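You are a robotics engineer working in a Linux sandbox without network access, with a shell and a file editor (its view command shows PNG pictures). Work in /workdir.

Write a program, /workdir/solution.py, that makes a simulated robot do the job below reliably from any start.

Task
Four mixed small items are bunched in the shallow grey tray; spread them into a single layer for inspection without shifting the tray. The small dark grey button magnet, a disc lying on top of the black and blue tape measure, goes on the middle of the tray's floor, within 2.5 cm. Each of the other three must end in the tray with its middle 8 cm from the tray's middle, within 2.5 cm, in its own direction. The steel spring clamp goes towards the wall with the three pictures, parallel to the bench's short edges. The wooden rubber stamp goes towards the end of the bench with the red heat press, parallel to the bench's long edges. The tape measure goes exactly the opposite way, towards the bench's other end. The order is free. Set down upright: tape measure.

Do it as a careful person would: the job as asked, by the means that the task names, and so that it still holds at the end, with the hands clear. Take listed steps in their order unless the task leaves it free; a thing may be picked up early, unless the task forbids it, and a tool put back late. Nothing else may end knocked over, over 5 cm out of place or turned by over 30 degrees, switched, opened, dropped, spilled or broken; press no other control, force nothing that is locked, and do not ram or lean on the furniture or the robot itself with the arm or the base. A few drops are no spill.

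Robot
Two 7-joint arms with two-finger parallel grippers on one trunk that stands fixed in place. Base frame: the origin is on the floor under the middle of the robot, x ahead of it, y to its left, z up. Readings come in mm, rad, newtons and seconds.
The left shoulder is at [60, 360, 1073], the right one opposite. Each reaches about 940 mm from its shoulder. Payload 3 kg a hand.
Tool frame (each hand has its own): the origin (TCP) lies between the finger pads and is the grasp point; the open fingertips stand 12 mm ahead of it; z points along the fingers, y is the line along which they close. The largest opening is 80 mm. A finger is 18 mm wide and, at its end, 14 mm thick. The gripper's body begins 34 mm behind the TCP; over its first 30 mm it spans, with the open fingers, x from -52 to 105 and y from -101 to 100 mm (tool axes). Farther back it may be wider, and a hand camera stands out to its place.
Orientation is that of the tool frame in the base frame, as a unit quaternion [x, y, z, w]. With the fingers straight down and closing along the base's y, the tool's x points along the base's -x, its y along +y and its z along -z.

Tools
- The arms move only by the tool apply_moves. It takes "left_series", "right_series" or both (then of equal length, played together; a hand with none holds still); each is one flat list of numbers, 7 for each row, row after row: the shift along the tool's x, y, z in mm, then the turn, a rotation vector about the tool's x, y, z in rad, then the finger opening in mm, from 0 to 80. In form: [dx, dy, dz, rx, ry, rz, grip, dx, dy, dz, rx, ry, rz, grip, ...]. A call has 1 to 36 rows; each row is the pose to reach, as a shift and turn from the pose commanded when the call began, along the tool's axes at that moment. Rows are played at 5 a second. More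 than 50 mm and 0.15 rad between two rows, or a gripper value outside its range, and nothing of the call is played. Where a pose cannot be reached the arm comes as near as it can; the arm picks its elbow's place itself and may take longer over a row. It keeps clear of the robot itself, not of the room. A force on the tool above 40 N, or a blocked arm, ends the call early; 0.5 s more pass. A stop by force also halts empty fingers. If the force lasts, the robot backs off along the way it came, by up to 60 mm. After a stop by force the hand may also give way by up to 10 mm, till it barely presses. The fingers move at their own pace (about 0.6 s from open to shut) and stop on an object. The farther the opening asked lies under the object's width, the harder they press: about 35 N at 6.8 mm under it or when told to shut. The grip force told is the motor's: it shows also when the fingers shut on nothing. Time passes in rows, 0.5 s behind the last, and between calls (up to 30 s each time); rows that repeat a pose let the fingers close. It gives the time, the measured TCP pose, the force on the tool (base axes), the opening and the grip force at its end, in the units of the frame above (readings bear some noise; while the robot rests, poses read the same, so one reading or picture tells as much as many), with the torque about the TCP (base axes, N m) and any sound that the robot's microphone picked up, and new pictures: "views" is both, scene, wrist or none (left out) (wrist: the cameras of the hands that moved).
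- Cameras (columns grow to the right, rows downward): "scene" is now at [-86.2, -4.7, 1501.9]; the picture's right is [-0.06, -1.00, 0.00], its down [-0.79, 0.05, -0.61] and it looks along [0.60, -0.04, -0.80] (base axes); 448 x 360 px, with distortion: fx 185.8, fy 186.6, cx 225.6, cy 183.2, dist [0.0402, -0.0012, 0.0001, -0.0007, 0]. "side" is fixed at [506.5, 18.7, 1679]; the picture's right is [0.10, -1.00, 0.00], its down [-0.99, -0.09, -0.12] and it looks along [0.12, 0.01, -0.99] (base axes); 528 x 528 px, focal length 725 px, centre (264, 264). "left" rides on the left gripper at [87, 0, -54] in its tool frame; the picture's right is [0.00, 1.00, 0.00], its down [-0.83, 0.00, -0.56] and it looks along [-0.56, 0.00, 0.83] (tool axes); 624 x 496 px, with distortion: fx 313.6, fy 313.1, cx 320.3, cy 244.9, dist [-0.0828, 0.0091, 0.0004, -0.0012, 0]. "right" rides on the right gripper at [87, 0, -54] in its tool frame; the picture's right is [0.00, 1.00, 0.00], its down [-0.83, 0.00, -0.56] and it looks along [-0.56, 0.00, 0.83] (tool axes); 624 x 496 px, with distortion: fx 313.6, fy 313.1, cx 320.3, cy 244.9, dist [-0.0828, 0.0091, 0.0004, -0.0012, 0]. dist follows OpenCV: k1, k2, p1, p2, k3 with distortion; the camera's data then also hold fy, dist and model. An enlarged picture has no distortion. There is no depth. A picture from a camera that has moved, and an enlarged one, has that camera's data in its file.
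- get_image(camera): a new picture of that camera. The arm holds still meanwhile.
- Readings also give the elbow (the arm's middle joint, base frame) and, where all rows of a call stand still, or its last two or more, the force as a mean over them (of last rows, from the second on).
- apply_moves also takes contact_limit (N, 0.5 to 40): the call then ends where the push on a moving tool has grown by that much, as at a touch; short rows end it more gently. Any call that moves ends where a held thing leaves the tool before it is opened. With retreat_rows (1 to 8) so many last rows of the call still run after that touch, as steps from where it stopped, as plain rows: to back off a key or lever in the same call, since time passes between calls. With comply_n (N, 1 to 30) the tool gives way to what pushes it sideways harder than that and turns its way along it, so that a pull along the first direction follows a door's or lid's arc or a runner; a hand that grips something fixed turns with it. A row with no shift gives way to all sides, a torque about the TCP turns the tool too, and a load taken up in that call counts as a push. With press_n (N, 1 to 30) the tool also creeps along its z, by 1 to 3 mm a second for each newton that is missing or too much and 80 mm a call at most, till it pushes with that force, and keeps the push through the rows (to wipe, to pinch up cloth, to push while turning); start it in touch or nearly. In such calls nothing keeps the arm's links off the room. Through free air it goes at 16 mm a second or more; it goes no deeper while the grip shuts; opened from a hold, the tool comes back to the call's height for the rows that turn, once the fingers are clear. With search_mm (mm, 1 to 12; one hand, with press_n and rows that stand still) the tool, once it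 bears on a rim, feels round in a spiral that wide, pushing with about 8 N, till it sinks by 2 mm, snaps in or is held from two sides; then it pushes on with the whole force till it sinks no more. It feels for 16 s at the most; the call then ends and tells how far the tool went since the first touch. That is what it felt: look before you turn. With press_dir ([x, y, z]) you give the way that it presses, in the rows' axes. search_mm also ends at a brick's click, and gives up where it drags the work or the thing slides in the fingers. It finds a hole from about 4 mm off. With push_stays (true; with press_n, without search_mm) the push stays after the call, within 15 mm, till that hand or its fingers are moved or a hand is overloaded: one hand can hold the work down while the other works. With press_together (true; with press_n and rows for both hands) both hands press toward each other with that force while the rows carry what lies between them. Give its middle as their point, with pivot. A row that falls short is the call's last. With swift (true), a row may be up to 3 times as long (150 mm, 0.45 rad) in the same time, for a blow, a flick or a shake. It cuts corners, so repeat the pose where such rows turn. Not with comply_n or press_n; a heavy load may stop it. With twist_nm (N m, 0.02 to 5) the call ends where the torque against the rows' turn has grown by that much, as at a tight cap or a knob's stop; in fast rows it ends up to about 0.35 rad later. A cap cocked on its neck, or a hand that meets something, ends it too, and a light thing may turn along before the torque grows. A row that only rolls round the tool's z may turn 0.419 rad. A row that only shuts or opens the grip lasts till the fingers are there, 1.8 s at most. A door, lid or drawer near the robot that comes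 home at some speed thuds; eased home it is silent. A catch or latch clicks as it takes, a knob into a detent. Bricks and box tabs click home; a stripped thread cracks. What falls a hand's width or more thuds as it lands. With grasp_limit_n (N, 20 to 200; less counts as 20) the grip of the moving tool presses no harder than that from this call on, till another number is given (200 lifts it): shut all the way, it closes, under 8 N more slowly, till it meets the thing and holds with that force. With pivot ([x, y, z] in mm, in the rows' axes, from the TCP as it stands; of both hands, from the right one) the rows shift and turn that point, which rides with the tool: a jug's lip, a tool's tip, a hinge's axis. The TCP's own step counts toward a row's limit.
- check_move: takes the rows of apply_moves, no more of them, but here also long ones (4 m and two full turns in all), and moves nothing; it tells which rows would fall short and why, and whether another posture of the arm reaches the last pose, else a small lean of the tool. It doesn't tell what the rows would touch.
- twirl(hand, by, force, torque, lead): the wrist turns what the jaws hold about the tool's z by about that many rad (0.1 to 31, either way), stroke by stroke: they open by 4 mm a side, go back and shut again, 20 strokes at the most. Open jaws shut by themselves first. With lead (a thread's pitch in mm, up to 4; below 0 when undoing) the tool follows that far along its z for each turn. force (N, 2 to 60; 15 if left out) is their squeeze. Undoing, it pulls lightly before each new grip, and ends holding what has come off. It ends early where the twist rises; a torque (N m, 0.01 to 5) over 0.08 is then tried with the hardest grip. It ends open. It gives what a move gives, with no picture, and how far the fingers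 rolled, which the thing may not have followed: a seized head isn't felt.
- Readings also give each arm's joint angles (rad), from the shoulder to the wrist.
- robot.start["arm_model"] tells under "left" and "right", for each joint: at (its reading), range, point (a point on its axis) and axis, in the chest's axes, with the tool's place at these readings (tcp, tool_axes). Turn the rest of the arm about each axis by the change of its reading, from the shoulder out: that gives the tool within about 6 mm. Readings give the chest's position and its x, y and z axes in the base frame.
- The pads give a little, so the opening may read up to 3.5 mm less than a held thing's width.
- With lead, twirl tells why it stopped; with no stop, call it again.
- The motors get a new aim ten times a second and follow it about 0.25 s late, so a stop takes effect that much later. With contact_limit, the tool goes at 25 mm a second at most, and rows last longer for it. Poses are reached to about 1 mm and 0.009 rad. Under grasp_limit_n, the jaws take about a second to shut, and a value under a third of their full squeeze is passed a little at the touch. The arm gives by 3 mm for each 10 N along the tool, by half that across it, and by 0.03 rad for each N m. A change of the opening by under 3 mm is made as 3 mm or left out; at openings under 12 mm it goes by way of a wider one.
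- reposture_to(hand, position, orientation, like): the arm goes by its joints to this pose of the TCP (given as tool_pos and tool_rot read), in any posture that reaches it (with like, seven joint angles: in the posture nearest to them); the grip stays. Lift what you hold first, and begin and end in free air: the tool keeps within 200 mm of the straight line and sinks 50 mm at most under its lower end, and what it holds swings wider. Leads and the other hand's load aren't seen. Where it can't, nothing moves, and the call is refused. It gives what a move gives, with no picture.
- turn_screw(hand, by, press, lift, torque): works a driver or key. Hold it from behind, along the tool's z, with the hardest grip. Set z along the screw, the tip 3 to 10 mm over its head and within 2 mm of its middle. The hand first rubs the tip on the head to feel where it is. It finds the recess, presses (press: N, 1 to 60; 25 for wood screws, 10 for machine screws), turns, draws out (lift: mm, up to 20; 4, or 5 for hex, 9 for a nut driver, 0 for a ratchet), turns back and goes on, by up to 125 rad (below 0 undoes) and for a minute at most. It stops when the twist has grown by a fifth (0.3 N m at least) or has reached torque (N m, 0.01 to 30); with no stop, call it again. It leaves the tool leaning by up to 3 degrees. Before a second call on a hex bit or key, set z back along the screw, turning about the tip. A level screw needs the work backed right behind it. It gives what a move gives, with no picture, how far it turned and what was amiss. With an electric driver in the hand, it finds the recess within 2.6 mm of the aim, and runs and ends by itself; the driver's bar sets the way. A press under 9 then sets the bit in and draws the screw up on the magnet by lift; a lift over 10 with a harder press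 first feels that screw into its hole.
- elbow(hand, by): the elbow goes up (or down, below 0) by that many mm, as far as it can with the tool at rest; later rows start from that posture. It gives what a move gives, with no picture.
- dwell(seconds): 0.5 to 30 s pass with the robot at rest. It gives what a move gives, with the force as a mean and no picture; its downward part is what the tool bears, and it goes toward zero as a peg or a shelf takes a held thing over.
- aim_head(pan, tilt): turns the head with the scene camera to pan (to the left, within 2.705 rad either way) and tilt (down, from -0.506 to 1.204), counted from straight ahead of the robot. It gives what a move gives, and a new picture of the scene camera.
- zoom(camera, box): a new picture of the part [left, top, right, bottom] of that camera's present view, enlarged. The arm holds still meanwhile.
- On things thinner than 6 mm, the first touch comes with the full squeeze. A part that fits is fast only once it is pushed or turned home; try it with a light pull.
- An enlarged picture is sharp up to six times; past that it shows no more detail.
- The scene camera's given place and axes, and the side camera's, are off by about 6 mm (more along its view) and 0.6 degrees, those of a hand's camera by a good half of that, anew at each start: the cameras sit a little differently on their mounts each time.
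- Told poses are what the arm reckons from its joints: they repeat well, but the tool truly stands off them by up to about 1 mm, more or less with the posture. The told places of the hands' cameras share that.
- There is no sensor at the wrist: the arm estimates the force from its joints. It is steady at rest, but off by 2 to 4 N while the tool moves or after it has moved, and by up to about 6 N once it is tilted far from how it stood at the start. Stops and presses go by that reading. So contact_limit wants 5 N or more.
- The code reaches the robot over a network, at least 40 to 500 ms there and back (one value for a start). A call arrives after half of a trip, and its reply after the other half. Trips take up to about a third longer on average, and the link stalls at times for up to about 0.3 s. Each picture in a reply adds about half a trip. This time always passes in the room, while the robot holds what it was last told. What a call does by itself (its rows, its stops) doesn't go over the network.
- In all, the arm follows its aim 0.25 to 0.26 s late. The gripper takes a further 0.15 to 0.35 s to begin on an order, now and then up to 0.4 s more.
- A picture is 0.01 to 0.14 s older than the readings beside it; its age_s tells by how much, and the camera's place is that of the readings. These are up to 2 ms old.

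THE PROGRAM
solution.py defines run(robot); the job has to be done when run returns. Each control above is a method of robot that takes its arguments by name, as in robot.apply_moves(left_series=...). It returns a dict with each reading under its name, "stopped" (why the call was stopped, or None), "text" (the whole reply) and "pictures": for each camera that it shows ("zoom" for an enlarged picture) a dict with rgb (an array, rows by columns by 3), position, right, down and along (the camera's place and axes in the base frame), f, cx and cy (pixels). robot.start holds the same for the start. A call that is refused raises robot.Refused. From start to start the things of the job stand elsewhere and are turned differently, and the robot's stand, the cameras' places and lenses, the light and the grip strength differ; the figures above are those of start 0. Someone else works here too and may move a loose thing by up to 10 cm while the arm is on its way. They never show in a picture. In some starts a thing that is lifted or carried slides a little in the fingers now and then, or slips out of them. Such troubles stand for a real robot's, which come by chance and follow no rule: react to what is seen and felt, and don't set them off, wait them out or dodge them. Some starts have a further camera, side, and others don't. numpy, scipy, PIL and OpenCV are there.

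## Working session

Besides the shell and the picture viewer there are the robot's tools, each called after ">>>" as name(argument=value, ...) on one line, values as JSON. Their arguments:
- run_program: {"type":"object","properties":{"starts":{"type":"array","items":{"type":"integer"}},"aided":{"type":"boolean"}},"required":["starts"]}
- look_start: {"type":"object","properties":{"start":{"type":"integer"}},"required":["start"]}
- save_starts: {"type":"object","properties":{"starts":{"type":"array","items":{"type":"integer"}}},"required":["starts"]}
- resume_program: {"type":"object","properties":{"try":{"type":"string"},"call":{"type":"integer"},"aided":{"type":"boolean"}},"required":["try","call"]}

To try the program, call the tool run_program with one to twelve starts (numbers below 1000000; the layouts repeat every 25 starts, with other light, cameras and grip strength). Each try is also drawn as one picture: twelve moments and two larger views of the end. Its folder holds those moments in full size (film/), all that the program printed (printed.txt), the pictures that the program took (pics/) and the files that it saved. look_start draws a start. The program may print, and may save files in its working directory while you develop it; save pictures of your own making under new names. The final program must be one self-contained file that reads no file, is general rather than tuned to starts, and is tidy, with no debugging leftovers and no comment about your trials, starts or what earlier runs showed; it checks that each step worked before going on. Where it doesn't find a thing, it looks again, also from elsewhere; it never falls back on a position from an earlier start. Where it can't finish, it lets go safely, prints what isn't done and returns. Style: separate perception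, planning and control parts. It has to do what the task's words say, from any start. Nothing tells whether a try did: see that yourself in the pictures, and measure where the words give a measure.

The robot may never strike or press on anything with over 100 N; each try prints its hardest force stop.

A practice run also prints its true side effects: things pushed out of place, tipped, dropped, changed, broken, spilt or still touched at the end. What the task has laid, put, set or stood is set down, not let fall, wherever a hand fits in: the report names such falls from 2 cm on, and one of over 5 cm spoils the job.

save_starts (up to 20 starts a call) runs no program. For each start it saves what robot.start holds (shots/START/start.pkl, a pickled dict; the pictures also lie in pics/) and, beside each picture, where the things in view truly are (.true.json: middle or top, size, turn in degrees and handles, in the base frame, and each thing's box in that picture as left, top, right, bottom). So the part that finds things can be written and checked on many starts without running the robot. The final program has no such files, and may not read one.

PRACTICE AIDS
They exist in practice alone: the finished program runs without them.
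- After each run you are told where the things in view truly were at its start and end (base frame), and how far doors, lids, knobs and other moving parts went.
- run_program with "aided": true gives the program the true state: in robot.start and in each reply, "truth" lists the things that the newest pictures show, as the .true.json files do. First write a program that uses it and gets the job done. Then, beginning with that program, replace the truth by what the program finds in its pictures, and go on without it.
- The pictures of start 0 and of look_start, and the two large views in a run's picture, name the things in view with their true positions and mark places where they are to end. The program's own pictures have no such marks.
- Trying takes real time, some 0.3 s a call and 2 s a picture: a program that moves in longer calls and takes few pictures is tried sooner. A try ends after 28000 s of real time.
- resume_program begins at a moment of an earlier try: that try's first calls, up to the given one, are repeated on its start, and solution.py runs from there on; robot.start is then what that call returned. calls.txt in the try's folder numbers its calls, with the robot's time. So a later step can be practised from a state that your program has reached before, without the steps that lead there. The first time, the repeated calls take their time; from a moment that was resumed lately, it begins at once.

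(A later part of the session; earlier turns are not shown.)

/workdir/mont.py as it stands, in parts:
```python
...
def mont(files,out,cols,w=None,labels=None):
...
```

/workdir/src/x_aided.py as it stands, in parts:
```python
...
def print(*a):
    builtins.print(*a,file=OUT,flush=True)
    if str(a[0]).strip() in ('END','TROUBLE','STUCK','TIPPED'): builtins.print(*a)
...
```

```bash
cd /workdir && ls && cat src/a_common.py
```

```text
devlib.py
e1.py
e2.py
e3.py
ev.py
explib.py
mont.py
pics
runs
shots
solution.py
src
start0
summ.py
tplan.py
v
"""Spread four small items in a tray: magnet in the middle, the rest 8 cm out.

The program repeats one cycle until every item lies at its goal: look at the
tray with a hand camera, plan one pick-and-place that the whole hand has room
for (parking whatever is in the way), look again from just above the item, and
carry the move out by touch. Lengths are in mm, angles in rad.

Parts: geometry and shapes, perception, planning, control, the job itself.
"""
from dataclasses import dataclass, field, replace
from functools import lru_cache

import cv2
import numpy as np
from scipy import ndimage
from scipy.spatial import ConvexHull
from scipy.spatial.transform import Rotation

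# =============================================================================
# Geometry and shapes
# =============================================================================

DEG = np.pi / 180
UP = np.array([0.0, 0.0, 1.0])
HANDS = ("left", "right")
MAGNET, CLAMP, TAPE, STAMP = "button magnet", "spring clamp", "tape measure", "rubber stamp"

GOAL_RADIUS = 80.0
GOAL_LIMIT = 20.0       # the task allows 25; the rest is kept for measuring error

TRAY_RIM = np.array([150.0, 120.0])     # half sizes
TRAY_FLOOR = np.array([142.0, 112.0])
RIM_HEIGHT = 31.0                       # above the tray's floor
FLOOR_THICKNESS = 4.0

FINGERTIP = 12.0                        # ahead of the TCP
CAMERA_MOUNT = np.array([87.0, 0.0, -54.0])


class Trouble(Exception):
    """A step did not go as planned."""


def wrap(angle):
    return (angle + np.pi) % (2 * np.pi) - np.pi


def direction(angle):
    """Level unit vectors."""
    return np.stack([np.cos(angle), np.sin(angle), np.zeros_like(angle)], -1)


def turned(points, angle):
    """Points (..., 3) turned about the vertical."""
    c, s = np.cos(angle), np.sin(angle)
    x, y, z = points[..., 0], points[..., 1], points[..., 2]
    return np.stack(np.broadcast_arrays(c * x - s * y, s * x + c * y, z), -1)


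def to_world(pose, points):
    """Points (K, 3) of a frame with poses (..., [x, y, z, yaw]), as (..., K, 3)."""
    return turned(points, pose[..., None, 3]) + pose[..., None, :3]


def to_local(pose, points):
    return turned(points - pose[..., None, :3], -pose[..., None, 3])


def tool_axes(pose):
    """Tool axes, as columns, of hand poses (..., [x, y, z, heading, pitch]).

    The heading points to the camera's side; the fingers close level, across
    it. A positive pitch swings the fingers that way and raises the camera.
    """
    ahead, pitch = direction(pose[..., 3]), pose[..., 4, None]
    x = np.cos(pitch) * ahead + np.sin(pitch) * UP
    z = np.sin(pitch) * ahead - np.cos(pitch) * UP
    return np.stack([x, np.cross(z, x), z], -1)


def raised(pose, by):
    return pose + by * np.eye(pose.shape[-1])[2]


def lattice(xs, ys, zs):
    return np.array([(x, y, z) for x in xs for y in ys for z in zs], float)


def ring(radius, z, count=24):
    return radius * direction(np.arange(count) * 2 * np.pi / count) + z * UP


def rounded_box(half, radius, z):
    """Level outline of a rectangle with round corners."""
    arc = np.linspace(0, np.pi / 2, 5)
    signs = ((1, 1), (-1, 1), (-1, -1), (1, -1))
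    return np.vstack([radius * direction(arc + k * np.pi / 2)
                      + [sx * (half[0] - radius), sy * (half[1] - radius), z]
                      for k, (sx, sy) in enumerate(signs)])


def prism(profile, axis, low, high):
    """A flat profile drawn out along an axis."""
    return np.vstack([np.insert(np.array(profile, float), axis, end, axis=1) for end in (low, high)])


def finger_parts(opening):
    """Convex pieces of both fingers, in the tool frame."""
    tip = lattice((-9, 9), (0, 14.5), (-6, FINGERTIP))
    shank = np.vstack([lattice((-9, 9), (3, 14.5), (-6,)), lattice((-10.5, 10.5), (10, 27), (-24, -34))])
    return [(part + [0, opening / 2, 0]) * [1, side, 1] for part in (tip, shank) for side in (1, -1)]


@lru_cache(maxsize=None)
def hand_points(opening):
    """Points on all of the hand that can meet something below it, in the tool frame."""
    along = np.linspace(-102, 102, 21)
    pad = opening / 2
    finger = np.vstack([lattice((-8, 0, 8), (pad, pad + 7, pad + 14.5), (FINGERTIP - 1,)),
                        lattice((-9.5, 0, 9.5), (pad + 14.5,), (-4,)),
                        lattice((-10, 0, 10), (pad + 21,), (-14,)),
                        lattice((-10.5, 0, 10.5), (pad + 27,), (-24,))])
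    body = [lattice((-19, 0, 19), along, (-34,)), lattice((-27, 27), along, (-62,)),
            lattice((-32, 32), along[::2], (-95,)), ring(70, -105, 16)]
    block = [lattice((-53, -42, -30), (-17, -6, 6, 17), (-42,)), lattice((-53,), (-17, 0, 17), (-60, -80))]
    camera = [lattice((x,), (-15, 0, 15), (z,)) for x, z in ((72, -60), (92, -46), (102, -56), (112, -68))]
    return np.vstack([finger, finger * [1, -1, 1], *body, *block, *camera])


@dataclass
class Grip:
    """How a shape is held."""
    points: tuple           # spots that the fingers may aim at
    setback: float          # how far the TCP stays behind that spot
    headings: tuple         # of the hand, in the shape's frame
    pitches: tuple
    width: float            # the opening that reads while it is held
    opening: float          # on the way in
    tip_gap: float = 2.0    # kept under the fingertips; 0: they feel for the surface


class Shape:
    """A thing as it rests: coloured convex parts about an origin on the ground."""
    CELL, MARGIN = 1.5, 18.0

    def __init__(self, parts, grip, middles=((0, 0, 0),)):
        self.parts, self.grip, self.middles = parts, grip, np.array(middles, float)
        corners = np.vstack([vertices for _, vertices in parts])
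        self.height = corners[:, 2].max()
        self.low = np.append(corners.min(0)[:2] - self.MARGIN, 0.0)
        axes = [np.arange(a, b + self.MARGIN, self.CELL) for a, b in zip(self.low, corners.max(0))]
        cells = np.stack(np.meshgrid(*axes, indexing="ij"), -1)
        owner = np.zeros(cells.shape[:3], int)
        for number, (_, vertices) in enumerate(parts, 1):
            near = np.all((cells > vertices.min(0) - 1) & (cells < vertices.max(0) + 1), -1)
            planes = ConvexHull(vertices).equations
            near[near] = (cells[near] @ planes[:, :3].T + planes[:, 3]).max(1) < self.CELL / 3
            owner[near] = number
        solid = np.maximum.accumulate(owner[..., ::-1] > 0, axis=2)[..., ::-1]
        self.distances = ndimage.distance_transform_edt(~solid, self.CELL).astype(np.float32)
        self.ground = cells[:, :, 0]
        self.covered = solid[:, :, 0]
        self.levels = np.maximum(solid.sum(2) - 1, 0)
        self.top_part = np.take_along_axis(owner, self.levels[..., None], 2)[..., 0] - 1
        border = self.ground[self.covered & ~ndimage.binary_erosion(self.covered)]
        self.sole = np.vstack([border[::3], self.ground[::5, ::5][self.covered[::5, ::5]]]) + 2 * UP

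    def distance(self, points):
        """From points of its own frame to the shape or the space under it."""
        index = np.clip(np.rint((points - self.low) / self.CELL), 0, np.array(self.distances.shape) - 1)
        index = index.astype(np.int32)
        return self.distances[index[..., 0], index[..., 1], index[..., 2]]


ANY_HEADING = tuple(np.arange(-180, 180, 15) * DEG)
LENGTHWISE = (0.0, np.pi)
PITCHES = tuple(np.array([-15, -8, 0, 8, 15, 20, 25, 30, 35]) * DEG)


def magnet_shape():
    grip = Grip(((0, 0, 2),), 10, ANY_HEADING, tuple(np.array([-10, -5, 0, 5, 10]) * DEG), 16.6, 26, tip_gap=0)
    return Shape([("grey", np.vstack([ring(9, 0), ring(9, 5)]))], grip)


def clamp_shape():
    jaws = [(x, side * y) for x, y in ((-51, 3.3), (-40, 7.7), (-22, 11.6), (-2, 11.6)) for side in (1, -1)]
    parts = [("steel", prism(jaws, 2, 1, 17)),
             ("steel", prism([(-3, 11.6), (-3, -11.6), (13, 13.2), (13, -13.2)], 2, 1, 17))]
    for side in (1, -1):
        arm = np.array([(12, 13.2), (12, 0), (16.5, 7), (27, 11), (27, 15)]) * [1, side]
        parts += [("steel", prism(arm, 2, 1, 17)),
                  ("black", lattice((25, 50.5), (12 * side, 20.4 * side), (0, 18)))]
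    grip = Grip(((-10, 0, 9), (-2, 0, 9)), 5, LENGTHWISE, PITCHES, 24.5, 37)
    # "Its middle" may be that of the whole or that of the half that carries the hinge.
    return Shape(parts, grip, middles=((0, 0, 0), (0, -11.4, 0)))


def tape_shape():
    arc = direction(np.linspace(0, np.pi, 13))[:, :2]
    profile = np.vstack([arc * [35, 33] + [0, 32], [(-35, 4), (-31, 0), (31, 0), (35, 4)]])
    parts = [("black", prism(profile, 1, -16, 16)),
             ("blue", prism(ring(26.5, 0)[:, :2] + [-1, 31.5], 1, -19, 19)),
             ("blue", prism([(12, 62), (17, 66.5), (29, 56), (28, 51)], 1, -8, 8))]
    return Shape(parts, Grip(((0, 0, 32),), 14, LENGTHWISE, PITCHES, 31.8, 50))


def stamp_shape():
    knob = [(7, 35), (14.5, 53), (16, 60), (15.6, 65), (13, 71.5), (8, 76), (2, 78)]
    parts = [("wood", np.vstack([rounded_box((31, 15.5), 3, z) for z in (3, 17)])),
             ("wood", np.vstack([ring(8.5, 17, 12), ring(7, 35, 12)])),
             ("wood", np.vstack([ring(radius, z, 16) for radius, z in knob]))]
    return Shape(parts, Grip(((0, 0, 61),), 0, ANY_HEADING, PITCHES, 30.1, 46))


SHAPES = {MAGNET: magnet_shape(), CLAMP: clamp_shape(), TAPE: tape_shape(), STAMP: stamp_shape()}


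@dataclass
class Item:
    name: str
    shape: Shape
    pose: np.ndarray        # x, y, z of its origin, and yaw
    support: str = None     # the item that it lies on

    def clearance(self, points):
        """Least distance to each set of points (..., K, 3)."""
        return self.shape.distance(to_local(self.pose, points)).min(-1)


@dataclass
class Scene:
    tray: np.ndarray                            # x, y, z of the floor's middle, and yaw
    ways: dict                                  # item name: yaw of its way from the middle
    items: dict = field(default_factory=dict)

    def goal(self, name):
        way = self.ways.get(name)
        return self.tray[:3] + (0 if way is None else GOAL_RADIUS * direction(way))

    def miss(self, item, poses=None):
        """How far the item's middle is from its goal, as it lies or at other poses."""
        middles = to_world(item.pose if poses is None else poses, item.shape.middles)
        return np.linalg.norm((middles - self.goal(item.name))[..., :2], axis=-1).max(-1)

    def wall_clearance(self, points):
        """Least distance from each set of points to the tray's wall and what may stand beyond it."""
        local = to_local(self.tray, points)
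        height = local[..., 2]
        corner = np.abs(local[..., :2]) - (TRAY_FLOOR - 10)
        beyond = np.hypot(*np.moveaxis(np.maximum(corner, 0), -1, 0)) + np.minimum(corner.max(-1), 0) - 10
        wall = np.maximum(4 * np.clip(height / RIM_HEIGHT, 0, 1) - beyond, height - RIM_HEIGHT)
        return np.minimum(wall, np.maximum(85 - beyond, height - 80)).min(-1)
```

```bash
cd /workdir && cat src/c_planning.py
```

```text
# =============================================================================
# Planning
# =============================================================================

ORDER = (CLAMP, MAGNET, TAPE, STAMP)    # low things first: tall ones stand in the hand's way
TRAVEL_HEIGHT = 125.0                   # of the TCP above the tray's floor
RELEASE_GAP = 8.0                       # added to a held width to let go
ITEM_ROOM, WALL_ROOM = 4.0, 2.0         # least clearances
LIFTS = (12.0, 26.0, 42.0, 60.0, 90.0)
UPRIGHT_VIEW = 22 * DEG                 # the pitch at which the camera's free view is straight down
EXTRA_MOVE = 1.6                        # cost of one more pick-and-place


class Reach:
    """What one arm reaches, from the robot's model of it."""

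    def __init__(self, start, hand):
        model = start["arm_model"][hand]
        chest, axes = np.array(start["chest position"]), np.array(start["chest axes"])
        shoulder, _, _, elbow, wrist, _, flange = chest + np.array(model["point"]) @ axes
        tcp = chest + np.array(model["tcp"]) @ axes
        self.shoulder = shoulder
        self.length = np.linalg.norm(elbow - shoulder) + np.linalg.norm(wrist - elbow)
        tool_z = (tcp - flange) / np.linalg.norm(tcp - flange)
        self.setback = (tcp - wrist) @ tool_z
        self.offset = np.linalg.norm(np.cross(tcp - wrist, tool_z))
        ends = np.array(model["range"][6]) * np.sign(np.array(model["axis"][6]) @ axes @ -tool_z)
        self.mid_turn, self.half_turn = np.pi + ends.mean(), abs(ends[1] - ends[0]) / 2

    def bearing(self, position):
        return np.arctan2(position[..., 1] - self.shoulder[1], position[..., 0] - self.shoulder[0])

    def unwound(self, pose):
        """The pose with its heading counted within the wrist's range of turn."""
        middle = self.bearing(pose) + self.mid_turn
        pose = pose.copy()
        pose[..., 3] = middle + wrap(pose[..., 3] - middle)
        return pose

    def margins(self, pose):
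        """Stretch left in the arm and turn left in the wrist."""
        axes = tool_axes(pose)
        back = self.shoulder - pose[..., :3] + self.setback * axes[..., 2]
        x, y, z = np.moveaxis(np.einsum("...i,...ij->...j", back, axes), -1, 0)
        stretch = self.length - np.hypot(np.hypot(x, y) - self.offset, z)
        return stretch, self.half_turn - np.abs(wrap(np.arctan2(y, x) + np.pi - self.mid_turn))

    def cost(self, pose):
        stretch, turn = self.margins(pose)
        cost = shortfall(stretch, 30) + shortfall(turn, 20 * DEG)
        return np.where((stretch > 6) & (turn > 3 * DEG), cost, np.inf)


def shortfall(value, wanted):
    """0 where a margin is as wide as wanted, 1 where it is gone."""
    return np.clip(1 - value / wanted, 0, None) ** 2


def hand_cloud(poses, opening):
    return hand_points(opening) @ np.swapaxes(tool_axes(poses), -1, -2) + poses[..., None, :3]


def carried(hand_poses, item_pose, new_item_poses):
    """Where hands that hold an item go when it goes to new poses."""
    turn = new_item_poses[..., 3] - item_pose[3]
    position = new_item_poses[..., :3] + turned(hand_poses[..., :3] - item_pose[:3], turn)
    return np.concatenate([position, np.stack(np.broadcast_arrays(
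        hand_poses[..., 3] + turn, hand_poses[..., 4]), -1)], -1)


@dataclass
class Move:
    """One pick-and-place."""
    item: Item
    hand: str
    pick: np.ndarray
    place: np.ndarray
    cost: float
    blockers: tuple         # items that have to leave first
    parks: bool
    lift: float = 0.0       # of the carry, above the higher of pick and place

    def swept(self, lift):
        """Points that the hand and the item pass on the way across."""
        path = np.linspace(self.pick, self.place, 3 + int(np.abs(self.place - self.pick)[:4] @ [.1, .1, 0, 9]))
        path[:, 2] = max(self.pick[2], self.place[2]) + lift
        return self.cloud(path, self.item.shape.grip.width)

    def cloud(self, poses, opening):
        """Points of the hand and of the item that it holds, at these hand poses."""
        sole = to_local(self.pick[:4], to_world(self.item.pose, self.item.shape.sole))
        return np.concatenate([hand_cloud(poses, opening), to_world(poses[:, :4], sole)], 1).reshape(-1, 3)

    def needs(self):
        """Points that other items must keep clear of for this move."""
        return np.vstack([self.cloud(np.array([self.pick, self.place]), self.item.shape.grip.opening),
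                          self.swept(LIFTS[1])[::3]])


def viewing_pose(reach, target, heading, height):
    """A hand pose near this heading whose camera shows the target just ahead of the fingers."""
    turns, pitches = np.meshgrid(np.arange(-180, 180, 10) * DEG, np.arange(-10, 31, 4) * DEG)
    poses = np.zeros((turns.size, 5))
    poses[:, 3], poses[:, 4] = heading + turns.ravel(), pitches.ravel()
    slant = UPRIGHT_VIEW - poses[:, 4]
    camera = target + height * (np.cos(slant)[:, None] * UP + np.sin(slant)[:, None] * direction(poses[:, 3]))
    poses[:, :3] = camera - tool_axes(poses) @ CAMERA_MOUNT
    stretch, turn = reach.margins(poses)
    cost = np.abs(turns.ravel()) + 3 * np.abs(slant) + 9 * (shortfall(stretch, 40) + shortfall(turn, 20 * DEG))
    return reach.unwound(poses[np.argmin(cost)])


class Planner:
    """Chooses the next pick-and-place."""

    def __init__(self, reaches):
        self.reaches = reaches

    def next_move(self, scene, waiting, hand_in_use):
        """A move that can be made now and helps one of the waiting items to its goal, or None."""
        for name in (name for name in ORDER if name in waiting):
            move = self.best_move(scene, name, False, (), hand_in_use)
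            wanted = []
            while move and move.blockers and len(wanted) < len(scene.items):
                wanted.append(move)
                move = self.clearing_move(scene, move.blockers[0], wanted, hand_in_use)
            if move and not move.blockers:
                return move
        return None

    def clearing_move(self, scene, name, wanted, hand_in_use):
        """Takes an item out of the way of the wanted moves: to its goal if it can, else aside."""
        moves = [self.best_move(scene, name, parks, wanted, hand_in_use) for parks in (False, True)]
        return min(filter(None, moves), key=lambda move: move.cost, default=None)

    def best_move(self, scene, name, parks, wanted, hand_in_use):
        item = scene.items[name]
        grip = item.shape.grip
        others = [other for other in scene.items.values() if other is not item]
        stays = np.array([any(other.name == move.item.name for move in wanted) for other in others])

        picks = self.grasps(scene, item)
        obstacles = [None if other.name == item.support else other for other in others]
        pick_cost, pick_blocked = self.room(scene, obstacles, hand_cloud(picks, grip.opening))
        pick_blocked |= [other.support == name for other in others]
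        pick_cost += (picks[:, 4] / max(grip.pitches)) ** 2 * 0.5

        spots, spot_cost = self.parking_spots(scene, item) if parks else self.goal_spots(scene, item)
        room_cost, spot_blocked = self.room(scene, others, to_world(spots, item.shape.sole))
        spot_cost += room_cost + np.linalg.norm(spots[:, :2] - item.pose[:2], axis=1) / 400
        for move in wanted:
            gap = item.shape.distance(to_local(spots, move.needs())).min(-1)
            spot_cost += np.where(gap > ITEM_ROOM + (4 if parks else 1), shortfall(gap, 16), np.inf)

        def blocking_cost(blocked):
            return np.where((blocked & stays).any(-1), np.inf, EXTRA_MOVE * blocked.sum(-1))

        usable = np.isfinite(pick_cost + blocking_cost(pick_blocked))
        free = np.isfinite(spot_cost + blocking_cost(spot_blocked))
        p, s = (index.ravel() for index in np.meshgrid(np.flatnonzero(usable), np.flatnonzero(free)))
        places = carried(picks[p], item.pose, spots[s])
        blocked = pick_blocked[p] | spot_blocked[s]

        moves = []
        for hand, reach in self.reaches.items():
            starts, ends = reach.unwound(picks), reach.unwound(places)
            cost = ((pick_cost + reach.cost(picks))[p] + spot_cost[s] + reach.cost(places)
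                    + 0.3 * np.abs(ends[:, 3] - starts[p, 3]) + 0.6 * (hand_in_use not in (None, hand)))
            bound = cost + blocking_cost(blocked)
            order = np.argsort(bound)[:np.isfinite(bound).sum()]
            for first in range(0, min(len(order), 12000), 400):
                batch = order[first:first + 400]
                if len(moves) >= 12 and bound[batch[0]] > moves[11].cost:
                    break
                extra, in_way = self.room(scene, others, hand_cloud(ends[batch], grip.width + RELEASE_GAP))
                in_way |= blocked[batch]
                total = cost[batch] + extra + blocking_cost(in_way) + EXTRA_MOVE * parks
                moves += [Move(item, hand, starts[p[batch[k]]], ends[batch[k]], total[k],
                               tuple(other.name for other, b in zip(others, in_way[k]) if b), parks)
                          for k in np.argsort(total)[:12] if np.isfinite(total[k])]
                moves.sort(key=lambda move: move.cost)
        moves = [self.with_lift(scene, move, others) for move in moves[:24]]
        return min(filter(None, moves), key=lambda move: move.cost, default=None)

    def with_lift(self, scene, move, others):
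        """The move with the least lift that clears everything on the way."""
        path = np.linspace(move.pick, move.place, 8)
        if not np.isfinite(self.reaches[move.hand].cost(path)).all():
            return None
        obstacles = [other for other in others if other.name not in move.blockers]
        for lift in LIFTS:
            points = move.swept(lift)
            if (scene.wall_clearance(points) > WALL_ROOM
                    and all(other.clearance(points) > ITEM_ROOM + 1 for other in obstacles)):
                return replace(move, lift=lift, cost=move.cost + (lift - LIFTS[0]) / 50)
        return None

    @staticmethod
    def room(scene, others, clouds):
        """For each cloud of points, the cost of its narrow gaps and which items it runs into."""
        wall = scene.wall_clearance(clouds)
        gaps = np.stack([np.full(len(clouds), np.inf) if other is None else other.clearance(clouds)
                         for other in others], -1)
        blocked = gaps < ITEM_ROOM
        cost = shortfall(wall, 8) + np.where(blocked, 0, shortfall(gaps, 12)).sum(-1)
        return np.where(wall > WALL_ROOM, cost, np.inf), blocked

    @staticmethod
    def grasps(scene, item):
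        """Hand poses that hold the item."""
        grip = item.shape.grip
        headings = item.pose[3] + np.array(grip.headings)
        if item.support == TAPE:    # the tape's top is level only across its width
            headings = scene.items[TAPE].pose[3] + np.array(LENGTHWISE)
        poses = np.array([(*point, heading, pitch) for point in to_world(item.pose, np.array(grip.points))
                          for heading in headings for pitch in grip.pitches])
        poses[:, :3] -= grip.setback * tool_axes(poses)[:, :, 2]
        tips = FINGERTIP * np.cos(poses[:, 4]) + 8 * np.abs(np.sin(poses[:, 4]))
        poses[:, 2] = np.maximum(poses[:, 2], item.pose[2] + tips + grip.tip_gap)
        return poses

    @staticmethod
    def spots(scene, item, positions, step):
        """Item poses on the tray's floor: these positions with all turns."""
        yaws = item.pose[3] + np.arange(-np.pi, np.pi - 1e-6, step)
        return np.array([(x, y, scene.tray[2], yaw) for x, y, _ in positions for yaw in yaws])

    def goal_spots(self, scene, item):
        offsets = np.vstack([np.zeros((1, 3))] + [ring(r, 0, 12) for r in (2.5, 5, 7.5, 10, 14)])
        spots = self.spots(scene, item, scene.goal(item.name) + turned(offsets, scene.tray[3]), 15 * DEG)
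        miss = scene.miss(item, spots)
        within = miss < GOAL_LIMIT - 1.5
        return spots[within], (miss[within] / 10) ** 2

    def parking_spots(self, scene, item):
        """Spots all over the floor; those near a wall or a goal that is filled sooner cost more."""
        grid = lattice(np.arange(-105, 106, 15), np.arange(-75, 76, 15), (0,))
        spots = self.spots(scene, item, to_world(scene.tray, grid), 30 * DEG)
        soles = to_world(spots, item.shape.sole)
        cost = shortfall(scene.wall_clearance(soles), 25) + scene.miss(item, spots) / 400
        for name in ORDER[:ORDER.index(item.name)]:
            cost += shortfall(np.linalg.norm((soles - scene.goal(name))[..., :2], axis=-1).min(-1), 60)
        return spots, cost
```

```bash
cd /workdir && cat src/d_control.py; cat src/x_aided.py; cat devlib.py mont.py
```

```text
# =============================================================================
# Control
# =============================================================================

REST_POSITION = {"left": (380.0, 400.0, 1100.0), "right": (380.0, -400.0, 1100.0)}
TOUCH, FIRM_TOUCH = 6.0, 11.0   # N


class Slip(Trouble):
    """The held item has left the fingers."""


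class Arm:
    """One arm with its gripper."""

    def __init__(self, robot, hand):
        self.robot, self.hand = robot, hand
        self.reach = Reach(robot.start, hand)
        self.reading = robot.start
        self.opening = 80.0         # as last ordered
        self.held_width = None

    @property
    def axes(self):
        return Rotation.from_quat(self.reading[self.hand + "_tool_rot"]).as_matrix()

    @property
    def pose(self):
        axes = self.axes
        heading = np.arctan2(axes[0, 1], -axes[1, 1])
        pitch = np.arctan2(axes[:, 2] @ direction(heading), -axes[2, 2])
        return self.reach.unwound(np.array([*self.reading[self.hand + "_tool_pos"], heading, pitch]))

    @property
    def gap(self):
        return self.reading[self.hand + "_opening"]

    def play(self, rows, **options):
        series = {self.hand + "_series": np.ravel(rows).tolist()}
        try:
            self.reading = self.robot.apply_moves(**series, **options)
        except self.robot.Refused as refusal:
            raise Trouble(f"a move was refused: {refusal}") from refusal
        if self.held_width and self.gap < self.held_width / 2:
            raise Slip("it slipped out of the fingers")

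    def follow(self, path, **options):
        """Goes through the poses; tells whether nothing stopped it."""
        for first in range(0, len(path), 36):
            part, start = path[first:first + 36], self.axes
            shifts = (part[:, :3] - self.pose[:3]) @ start
            turns = Rotation.from_matrix(start.T @ tool_axes(part)).as_rotvec()
            self.play(np.column_stack([shifts, turns, np.full(len(part), self.opening)]), **options)
            if self.reading["stopped"]:
                return False
        return True

    def line(self, target, step, turn_step=0.12):
        start = self.pose
        change = target - start
        rows = max(np.linalg.norm(change[:3]) / step, np.linalg.norm(change[3:]) / turn_step)
        return np.linspace(start, target, int(rows) + 2)[1:]

    def is_at(self, target, within):
        error = self.pose - target
        return np.linalg.norm(error[:3]) < within and np.abs(error[3:]).max() < within * DEG

    def travel(self, target):
        """Goes through free air, drawing the arm in where the straight way is out of reach."""
        for _ in range(3):
            path = self.line(target, 30, 0.11)[:, :]
            lacking = np.clip(25 - self.reach.margins(path)[0], 0, None)
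            lacking = np.minimum(lacking, 12 * np.minimum(np.arange(len(path)) + 1, np.arange(len(path))[::-1]))
            path[:, :3] -= lacking[:, None] * direction(self.reach.bearing(path))
            if not self.follow(path):
                raise Trouble("the arm was stopped on its way")
            if self.is_at(target, 2.5):
                return
        raise Trouble("the arm does not reach its aim")

    def creep(self, target, step=5.0):
        """Goes slowly among the items; tells whether it arrived without meeting anything."""
        for limit in (TOUCH + 1, FIRM_TOUCH):
            if self.follow(self.line(target, step, 0.07), contact_limit=limit):
                return self.is_at(target, 3.0)
        return False

    def touch_down(self, expected, below=6.0):
        """Sinks till it bears on something; tells how far above the expected pose that was."""
        target = raised(expected, -below)
        if self.follow(self.line(raised(expected, 5), 4.0), contact_limit=TOUCH):
            self.follow(self.line(target, 1.5), contact_limit=TOUCH)
        for _ in range(4):      # the force reading is noisy: an early touch has to repeat
            height = self.pose[2]
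            if height < expected[2] + 2.0:
                break
            self.follow(self.line(target, 1.5), contact_limit=FIRM_TOUCH)
            if self.pose[2] > height - 0.8:
                break
        return self.pose[2] - expected[2]

    def rise_to(self, height, step=25.0):
        pose = self.pose
        if pose[2] < height - 1:
            self.follow(self.line(raised(pose, height - pose[2]), step))

    def set_opening(self, opening):
        self.opening, self.held_width = opening, None
        self.play([0, 0, 0, 0, 0, 0, opening])

    def grip(self, width):
        """Shuts the fingers and checks that they hold something that wide."""
        self.set_opening(0.0)
        if abs(self.gap - width) > 4.0:
            raise Trouble(f"the fingers closed to {self.gap:.0f} mm, not {width:.0f}")
        self.held_width = self.gap

    def rest(self):
        self.opening = 80.0
        self.travel(self.reach.unwound(np.array([*REST_POSITION[self.hand], np.pi, 0.0])))


def pick_and_place(arm, move, top):
    """Carries the move out from above the item, and ends with the open hand back at height top."""
    grip = move.item.shape.grip
    try:
        pick_up(arm, move)
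        try:
            carry(arm, move, move.place)
        except Slip:
            raise
        except Trouble:
            carry(arm, move, move.pick)
            raise
    except Slip:
        arm.held_width = None
        arm.play([0, 0, 0, 0, 0, 0, 0]) if False else None
        raise
    finally:
        let_go(arm, grip, top)


def pick_up(arm, move):
    grip = move.item.shape.grip
    if grip.tip_gap:
        arrived = arm.creep(move.pick)
    else:
        arrived = arm.creep(raised(move.pick, 10)) and abs(arm.touch_down(move.pick)) < 4.0
    if not arrived:
        raise Trouble("the hand met something on its way down")
    arm.grip(grip.width)


def carry(arm, move, place):
    """Lifts the held item, takes it across and sets it down."""
    height = max(move.pick[2], move.place[2]) + move.lift
    arm.rise_to(height, 5.0)
    if not arm.creep(raised(place, height - place[2])):
        raise Trouble("it met something on its way across")
    if arm.touch_down(place) > 12.0:
        raise Trouble("something lies where it was to go")


def let_go(arm, grip, top):
    if arm.opening == 0:
        arm.set_opening(arm.gap + RELEASE_GAP)
    arm.rise_to(arm.pose[2] + 15, 5.0)
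    arm.rise_to(top)


import pickle, time, builtins
OUT=open('spy.txt','w')
def print(*a):
    builtins.print(*a,file=OUT,flush=True)
    if str(a[0]).strip() in ('END','TROUBLE','STUCK','TIPPED'): builtins.print(*a)
TN={'rubber stamp':STAMP,'steel spring clamp':CLAMP,'button magnet':MAGNET,'tape measure':TAPE}
class Spy:
    """dev only: logs the truth after every call"""
    def __init__(s,robot): s.r=robot; s.start=robot.start; s.Refused=robot.Refused; s.n=0; s.T={}; s.pics=[]; s.note(robot.start,'start')
    def note(s,r,what):
        ch=[]
        for t in r.get('truth') or []:
            n=t['name']
            if n.startswith('tray') and 'top' in t: n='tray'; t=dict(t,centre=t['top'])
            elif n not in TN: continue
            o=s.T.get(n)
            if o and (np.abs(np.subtract(o['centre'],t['centre'])).max()>1.5 or abs(wrap((o['yaw']-t['yaw'])*DEG))>3*DEG or abs(o.get('tilt',0)-t.get('tilt',0))>2): ch.append((n,t['centre'],t['yaw'],t.get('tilt')))
            s.T[n]=t
        if ch or r.get('stopped'): print('     #%d t=%s %s'%(s.n,r.get('time'),what),[r.get(h+'_tool_pos') for h in HANDS if h in what],[r.get(h+'_opening') for h in HANDS if h in what],(r.get('stopped') or '')[:75],ch)
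        if 'sound' in r.get('text','') or 'thud' in r.get('text',''): print('     SOUND',[l for l in r['text'].split('\n') if 'sound' in l or 'thud' in l or 'hear' in l])
    def __getattr__(s,k):
        def f(**kw):
            r=getattr(s.r,k)(**kw); s.n+=1; s.note(r,k+' '+' '.join(a if a!='camera' else kw[a]+'cam' for a in kw))
            return r
        return f
def true_scene(spy):
    spy.get_image(camera='side')
    T=spy.T; t=T['tray']; tray=np.array([*t['centre'],t['yaw']*DEG])
    sc=Scene(tray,{STAMP:45*DEG,TAPE:-135*DEG,CLAMP:-45*DEG})
    for k,n in TN.items():
        t=T[k]; p=np.array([*t['centre'],t['yaw']*DEG]); sup=None
        if n==CLAMP: p[:3]+=turned(np.array([0,11.4,0]),p[3])
        if n==MAGNET and p[2]>800: sup=TAPE; p[2]-=2.3
        else: p[2]=tray[2]
        if t['tilt']>15: print('TIPPED',t)
        sc.items[n]=Item(n,SHAPES[n],p,sup)
    return sc
def run(robot):
    robot=Spy(robot); arms={h:Arm(robot,h) for h in HANDS}; P=Planner({h:a.reach for h,a in arms.items()})
    log=[]
    def snap(cam,tag,box=None):
        r=robot.get_image(camera=cam) if box is None else robot.zoom(camera=cam,box=box)
        a=arms.get(cam)
        log.append(dict(tag=tag,cam=cam,pic=r['pictures'][cam if box is None else 'zoom'],truth=dict(robot.T),tool=(a.pose,a.axes,a.gap) if a else None))
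    for a in arms.values(): a.rest()
    robot.aim_head(pan=0,tilt=0.5); snap('scene','room')
    sc=true_scene(robot); hand=None; seen=set()
    try:
      for k in range(14):
        sc=true_scene(robot)
        waiting=[n for n,i in sc.items.items() if sc.miss(i)>GOAL_LIMIT or i.support]
        if not waiting: break
        m=P.next_move(sc,waiting,hand)
        if m is None: print('STUCK'); break
        if hand not in (None,m.hand): arms[hand].rest()
        hand=m.hand; arm=arms[hand]
        if hand not in seen:
            seen.add(hand)
            b=arm.reach.bearing(sc.tray)
            for hd in (np.pi+b,b+(np.pi/2 if hand=='left' else -np.pi/2),b):
                arm.travel(viewing_pose(arm.reach,sc.tray[:3],hd,330)); snap(hand,'calib')
        print(k,m.item.name,hand,'park' if m.parks else 'goal','pick',np.round(m.pick[:3]),'place',np.round(m.place[:3]),'head %.0f>%.0f pitch %.0f lift %.0f cost %.2f'%(m.pick[3]/DEG,m.place[3]/DEG,m.pick[4]/DEG,m.lift,m.cost),'stretch',np.round([arm.reach.margins(p)[0] for p in (m.pick,m.place)]))
        top=sc.tray[2]+TRAVEL_HEIGHT
        try:
            arm.opening=m.item.shape.grip.opening
            arm.travel(raised(m.pick,top-m.pick[2])); snap(hand,'hover '+m.item.name)
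            s2=true_scene(robot)
            if max(np.linalg.norm((s2.items[n].pose-sc.items[n].pose)[:2]) for n in sc.items)>3: raise Trouble('MOVED')
            pick_and_place(arm,m,top)
        except Trouble as e: print('   TROUBLE',e)
        arm.opening=80
        arm.travel(viewing_pose(arm.reach,sc.tray[:3],arm.pose[3],330)); snap(hand,'survey')
      sc=true_scene(robot)
      print('END',{n:round(float(sc.miss(i)),1) for n,i in sc.items.items()})
      arms[hand].rest()
    finally: pickle.dump(log,open('log.pkl','wb'))
import numpy as np, cv2, pickle
from mont import mont
def proj(pic,P):
    d=np.asarray(P,float)-pic['position']; z=d@pic['along']; x=d@pic['right']/z; y=d@pic['down']/z
    if 'dist' in pic and pic['dist'] is not None:
        k1,k2,p1,p2,k3=pic['dist']; r2=x*x+y*y; s=1+k1*r2+k2*r2*r2+k3*r2**3
        x,y=x*s+2*p1*x*y+p2*(r2+2*x*x), y*s+p1*(r2+2*y*y)+2*p2*x*y
    return np.stack([pic['f']*x+pic['cx'],pic.get('fy',pic['f'])*y+pic['cy']],-1)
def plane(pic,o,u,v,ru,rv,s=6,grid=10):
    a=np.arange(ru[0],ru[1],1/s); b=np.arange(rv[1],rv[0],-1/s)
    A,B=np.meshgrid(a,b); P=np.array(o)+A[...,None]*np.array(u)+B[...,None]*np.array(v)
    m=(proj(pic,P)-0.5).astype(np.float32)
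    im=cv2.remap(pic['rgb'][...,::-1].copy(),m[...,0],m[...,1],cv2.INTER_CUBIC)
    im=(255*(im/255.)**0.7).astype(np.uint8)
    if grid:
        ov=im.copy()
        for g in range(int(np.ceil(ru[0]/grid))*grid,int(ru[1]),grid):
            x=int(round((g-ru[0])*s)); cv2.line(ov,(x,0),(x,im.shape[0]),(0,255,0) if g else (0,0,255),1); cv2.putText(im,str(g),(x+1,im.shape[0]-3),0,0.35,(0,255,255),1)
        for g in range(int(np.ceil(rv[0]/grid))*grid,int(rv[1]),grid):
            y=int(round((rv[1]-g)*s)); cv2.line(ov,(0,y),(im.shape[1],y),(0,255,0) if g else (0,0,255),1); cv2.putText(im,str(g),(1,y-1),0,0.35,(0,255,255),1)
        im=cv2.addWeighted(im,0.65,ov,0.35,0)
    return im
import sys,cv2,numpy as np
def mont(files,out,cols,w=None,labels=None):
    ims=[cv2.imread(f) if isinstance(f,str) else f for f in files]
    ims=[i if i is not None else np.zeros((100,100,3),np.uint8) for i in ims]
    H=max(i.shape[0] for i in ims);W=max(i.shape[1] for i in ims)
    if w: H=int(H*w/W);W=w
    rows=(len(ims)+cols-1)//cols
    M=np.zeros((rows*H,cols*W,3),np.uint8)
    for k,i in enumerate(ims):
        s=min(W/i.shape[1],H/i.shape[0])
        i=cv2.resize(i,(int(i.shape[1]*s),int(i.shape[0]*s)),interpolation=cv2.INTER_AREA if s<1 else cv2.INTER_CUBIC)
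        if labels: cv2.putText(i,str(labels[k]),(5,18),0,0.55,(0,255,0),2)
        M[k//cols*H:k//cols*H+i.shape[0],k%cols*W:k%cols*W+i.shape[1]]=i
    cv2.imwrite(out,M)
```

```bash
cd /workdir && cat > t0.py <<'E'
import pickle,cv2,numpy as np
from mont import mont
L=pickle.load(open('runs/007_start101/log.pkl','rb'))
for e in L: print(e['tag'],e['cam'],e['pic']['rgb'].shape,[k for k in e['pic']], np.round(e['tool'][0],2) if e['tool'] else None)
print(L[1]['truth'])
mont([e['pic']['rgb'][...,::-1] for e in L[:12]],'v/p0.png',3,w=624,labels=[e['tag'] for e in L])
E
python3 t0.py
```

```text
room scene (360, 448, 3) ['position', 'right', 'down', 'along', 'f', 'cx', 'cy', 'fy', 'dist', 'model', 'age_s', 'rgb'] None
calib right (496, 624, 3) ['position', 'right', 'down', 'along', 'f', 'cx', 'cy', 'fy', 'dist', 'model', 'age_s', 'rgb'] [ 7.4310e+02 -5.3000e+01  1.0133e+03  3.5600e+00 -3.0000e-02]
calib right (496, 624, 3) ['position', 'right', 'down', 'along', 'f', 'cx', 'cy', 'fy', 'dist', 'model', 'age_s', 'rgb'] [7.427e+02 8.000e+00 1.012e+03 5.490e+00 3.800e-01]
calib right (496, 624, 3) ['position', 'right', 'down', 'along', 'f', 'cx', 'cy', 'fy', 'dist', 'model', 'age_s', 'rgb'] [ 7.2990e+02 -5.8400e+01  1.0116e+03  6.7000e+00  3.9000e-01]
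hover button magnet right (496, 624, 3) ['position', 'right', 'down', 'along', 'f', 'cx', 'cy', 'fy', 'dist', 'model', 'age_s', 'rgb'] [704.2  -30.3  888.5    3.93   0.  ]
survey right (496, 624, 3) ['position', 'right', 'down', 'along', 'f', 'cx', 'cy', 'fy', 'dist', 'model', 'age_s', 'rgb'] [ 7.5330e+02 -6.5800e+01  1.0143e+03  3.9300e+00 -3.0000e-02]
hover tape measure right (496, 624, 3) ['position', 'right', 'down', 'along', 'f', 'cx', 'cy', 'fy', 'dist', 'model', 'age_s', 'rgb'] [702.   -28.9  888.6    3.92   0.  ]
survey right (496, 624, 3) ['position', 'right', 'down', 'along', 'f', 'cx', 'cy', 'fy', 'dist', 'model', 'age_s', 'rgb'] [ 7.5260e+02 -6.6300e+01  1.0151e+03  3.9300e+00 -3.0000e-02]
hover spring clamp right (496, 624, 3) ['position', 'right', 'down', 'along', 'f', 'cx', 'cy', 'fy', 'dist', 'model', 'age_s', 'rgb'] [ 7.596e+02 -7.610e+01  8.889e+02  3.930e+00  1.400e-01]
survey right (496, 624, 3) ['position', 'right', 'down', 'along', 'f', 'cx', 'cy', 'fy', 'dist', 'model', 'age_s', 'rgb'] [ 7.3170e+02 -6.4700e+01  1.0112e+03  6.8000e+00  3.8000e-01]
hover button magnet right (496, 624, 3) ['position', 'right', 'down', 'along', 'f', 'cx', 'cy', 'fy', 'dist', 'model', 'age_s', 'rgb'] [ 7.850e+02 -1.397e+02  8.891e+02  3.630e+00 -9.000e-02]
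survey right (496, 624, 3) ['position', 'right', 'down', 'along', 'f', 'cx', 'cy', 'fy', 'dist', 'model', 'age_s', 'rgb'] [ 7.456e+02 -5.660e+01  1.014e+03  3.640e+00 -3.000e-02]
hover tape measure right (496, 624, 3) ['position', 'right', 'down', 'along', 'f', 'cx', 'cy', 'fy', 'dist', 'model', 'age_s', 'rgb'] [657.9  -57.5  890.2    3.92  -0.  ]
survey right (496, 624, 3) ['position', 'right', 'down', 'along', 'f', 'cx', 'cy', 'fy', 'dist', 'model', 'age_s', 'rgb'] [ 7.5280e+02 -6.7300e+01  1.0147e+03  3.9200e+00 -4.0000e-02]
hover rubber stamp right (496, 624, 3) ['position', 'right', 'down', 'along', 'f', 'cx', 'cy', 'fy', 'dist', 'model', 'age_s', 'rgb'] [7.845e+02 4.950e+01 8.890e+02 6.810e+00 5.200e-01]
survey right (496, 624, 3) ['position', 'right', 'down', 'along', 'f', 'cx', 'cy', 'fy', 'dist', 'model', 'age_s', 'rgb'] [ 7.3320e+02 -6.5700e+01  1.0106e+03  6.8100e+00  3.9000e-01]
{'rubber stamp': {'name': 'rubber stamp', 'centre': [785.0, 50.0, 803.0], 'size': [62.0, 32.0, 78.0], 'yaw': -135.0, 'tilt': 0, 'foot_top_z': [764.0, 842.0], 'handles': [[785.0, 50.0, 825.0]]}, 'tray': {'name': 'tray for finished work', 'top': [785.0, -35.0, 764.0], 'size': [284.0, 224.0], 'yaw': -135.0, 'centre': [785.0, -35.0, 764.0]}, 'steel spring clamp': {'name': 'steel spring clamp', 'centre': [749.0, -70.0, 773.0], 'size': [100.0, 21.0, 18.0], 'yaw': -135.0, 'tilt': 0, 'foot_top_z': [764.0, 782.0]}, 'button magnet': {'name': 'button magnet', 'centre': [704.0, -29.0, 833.0], 'size': [18.0, 18.0, 5.0], 'yaw': -137.0, 'tilt': 7, 'foot_top_z': [829.0, 837.0]}, 'tape measure': {'name': 'tape measure', 'centre': [703.0, -31.0, 797.0], 'size': [72.0, 32.0, 67.0], 'yaw': -135.0, 'tilt': 1, 'foot_top_z': [764.0, 831.0]}}
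```

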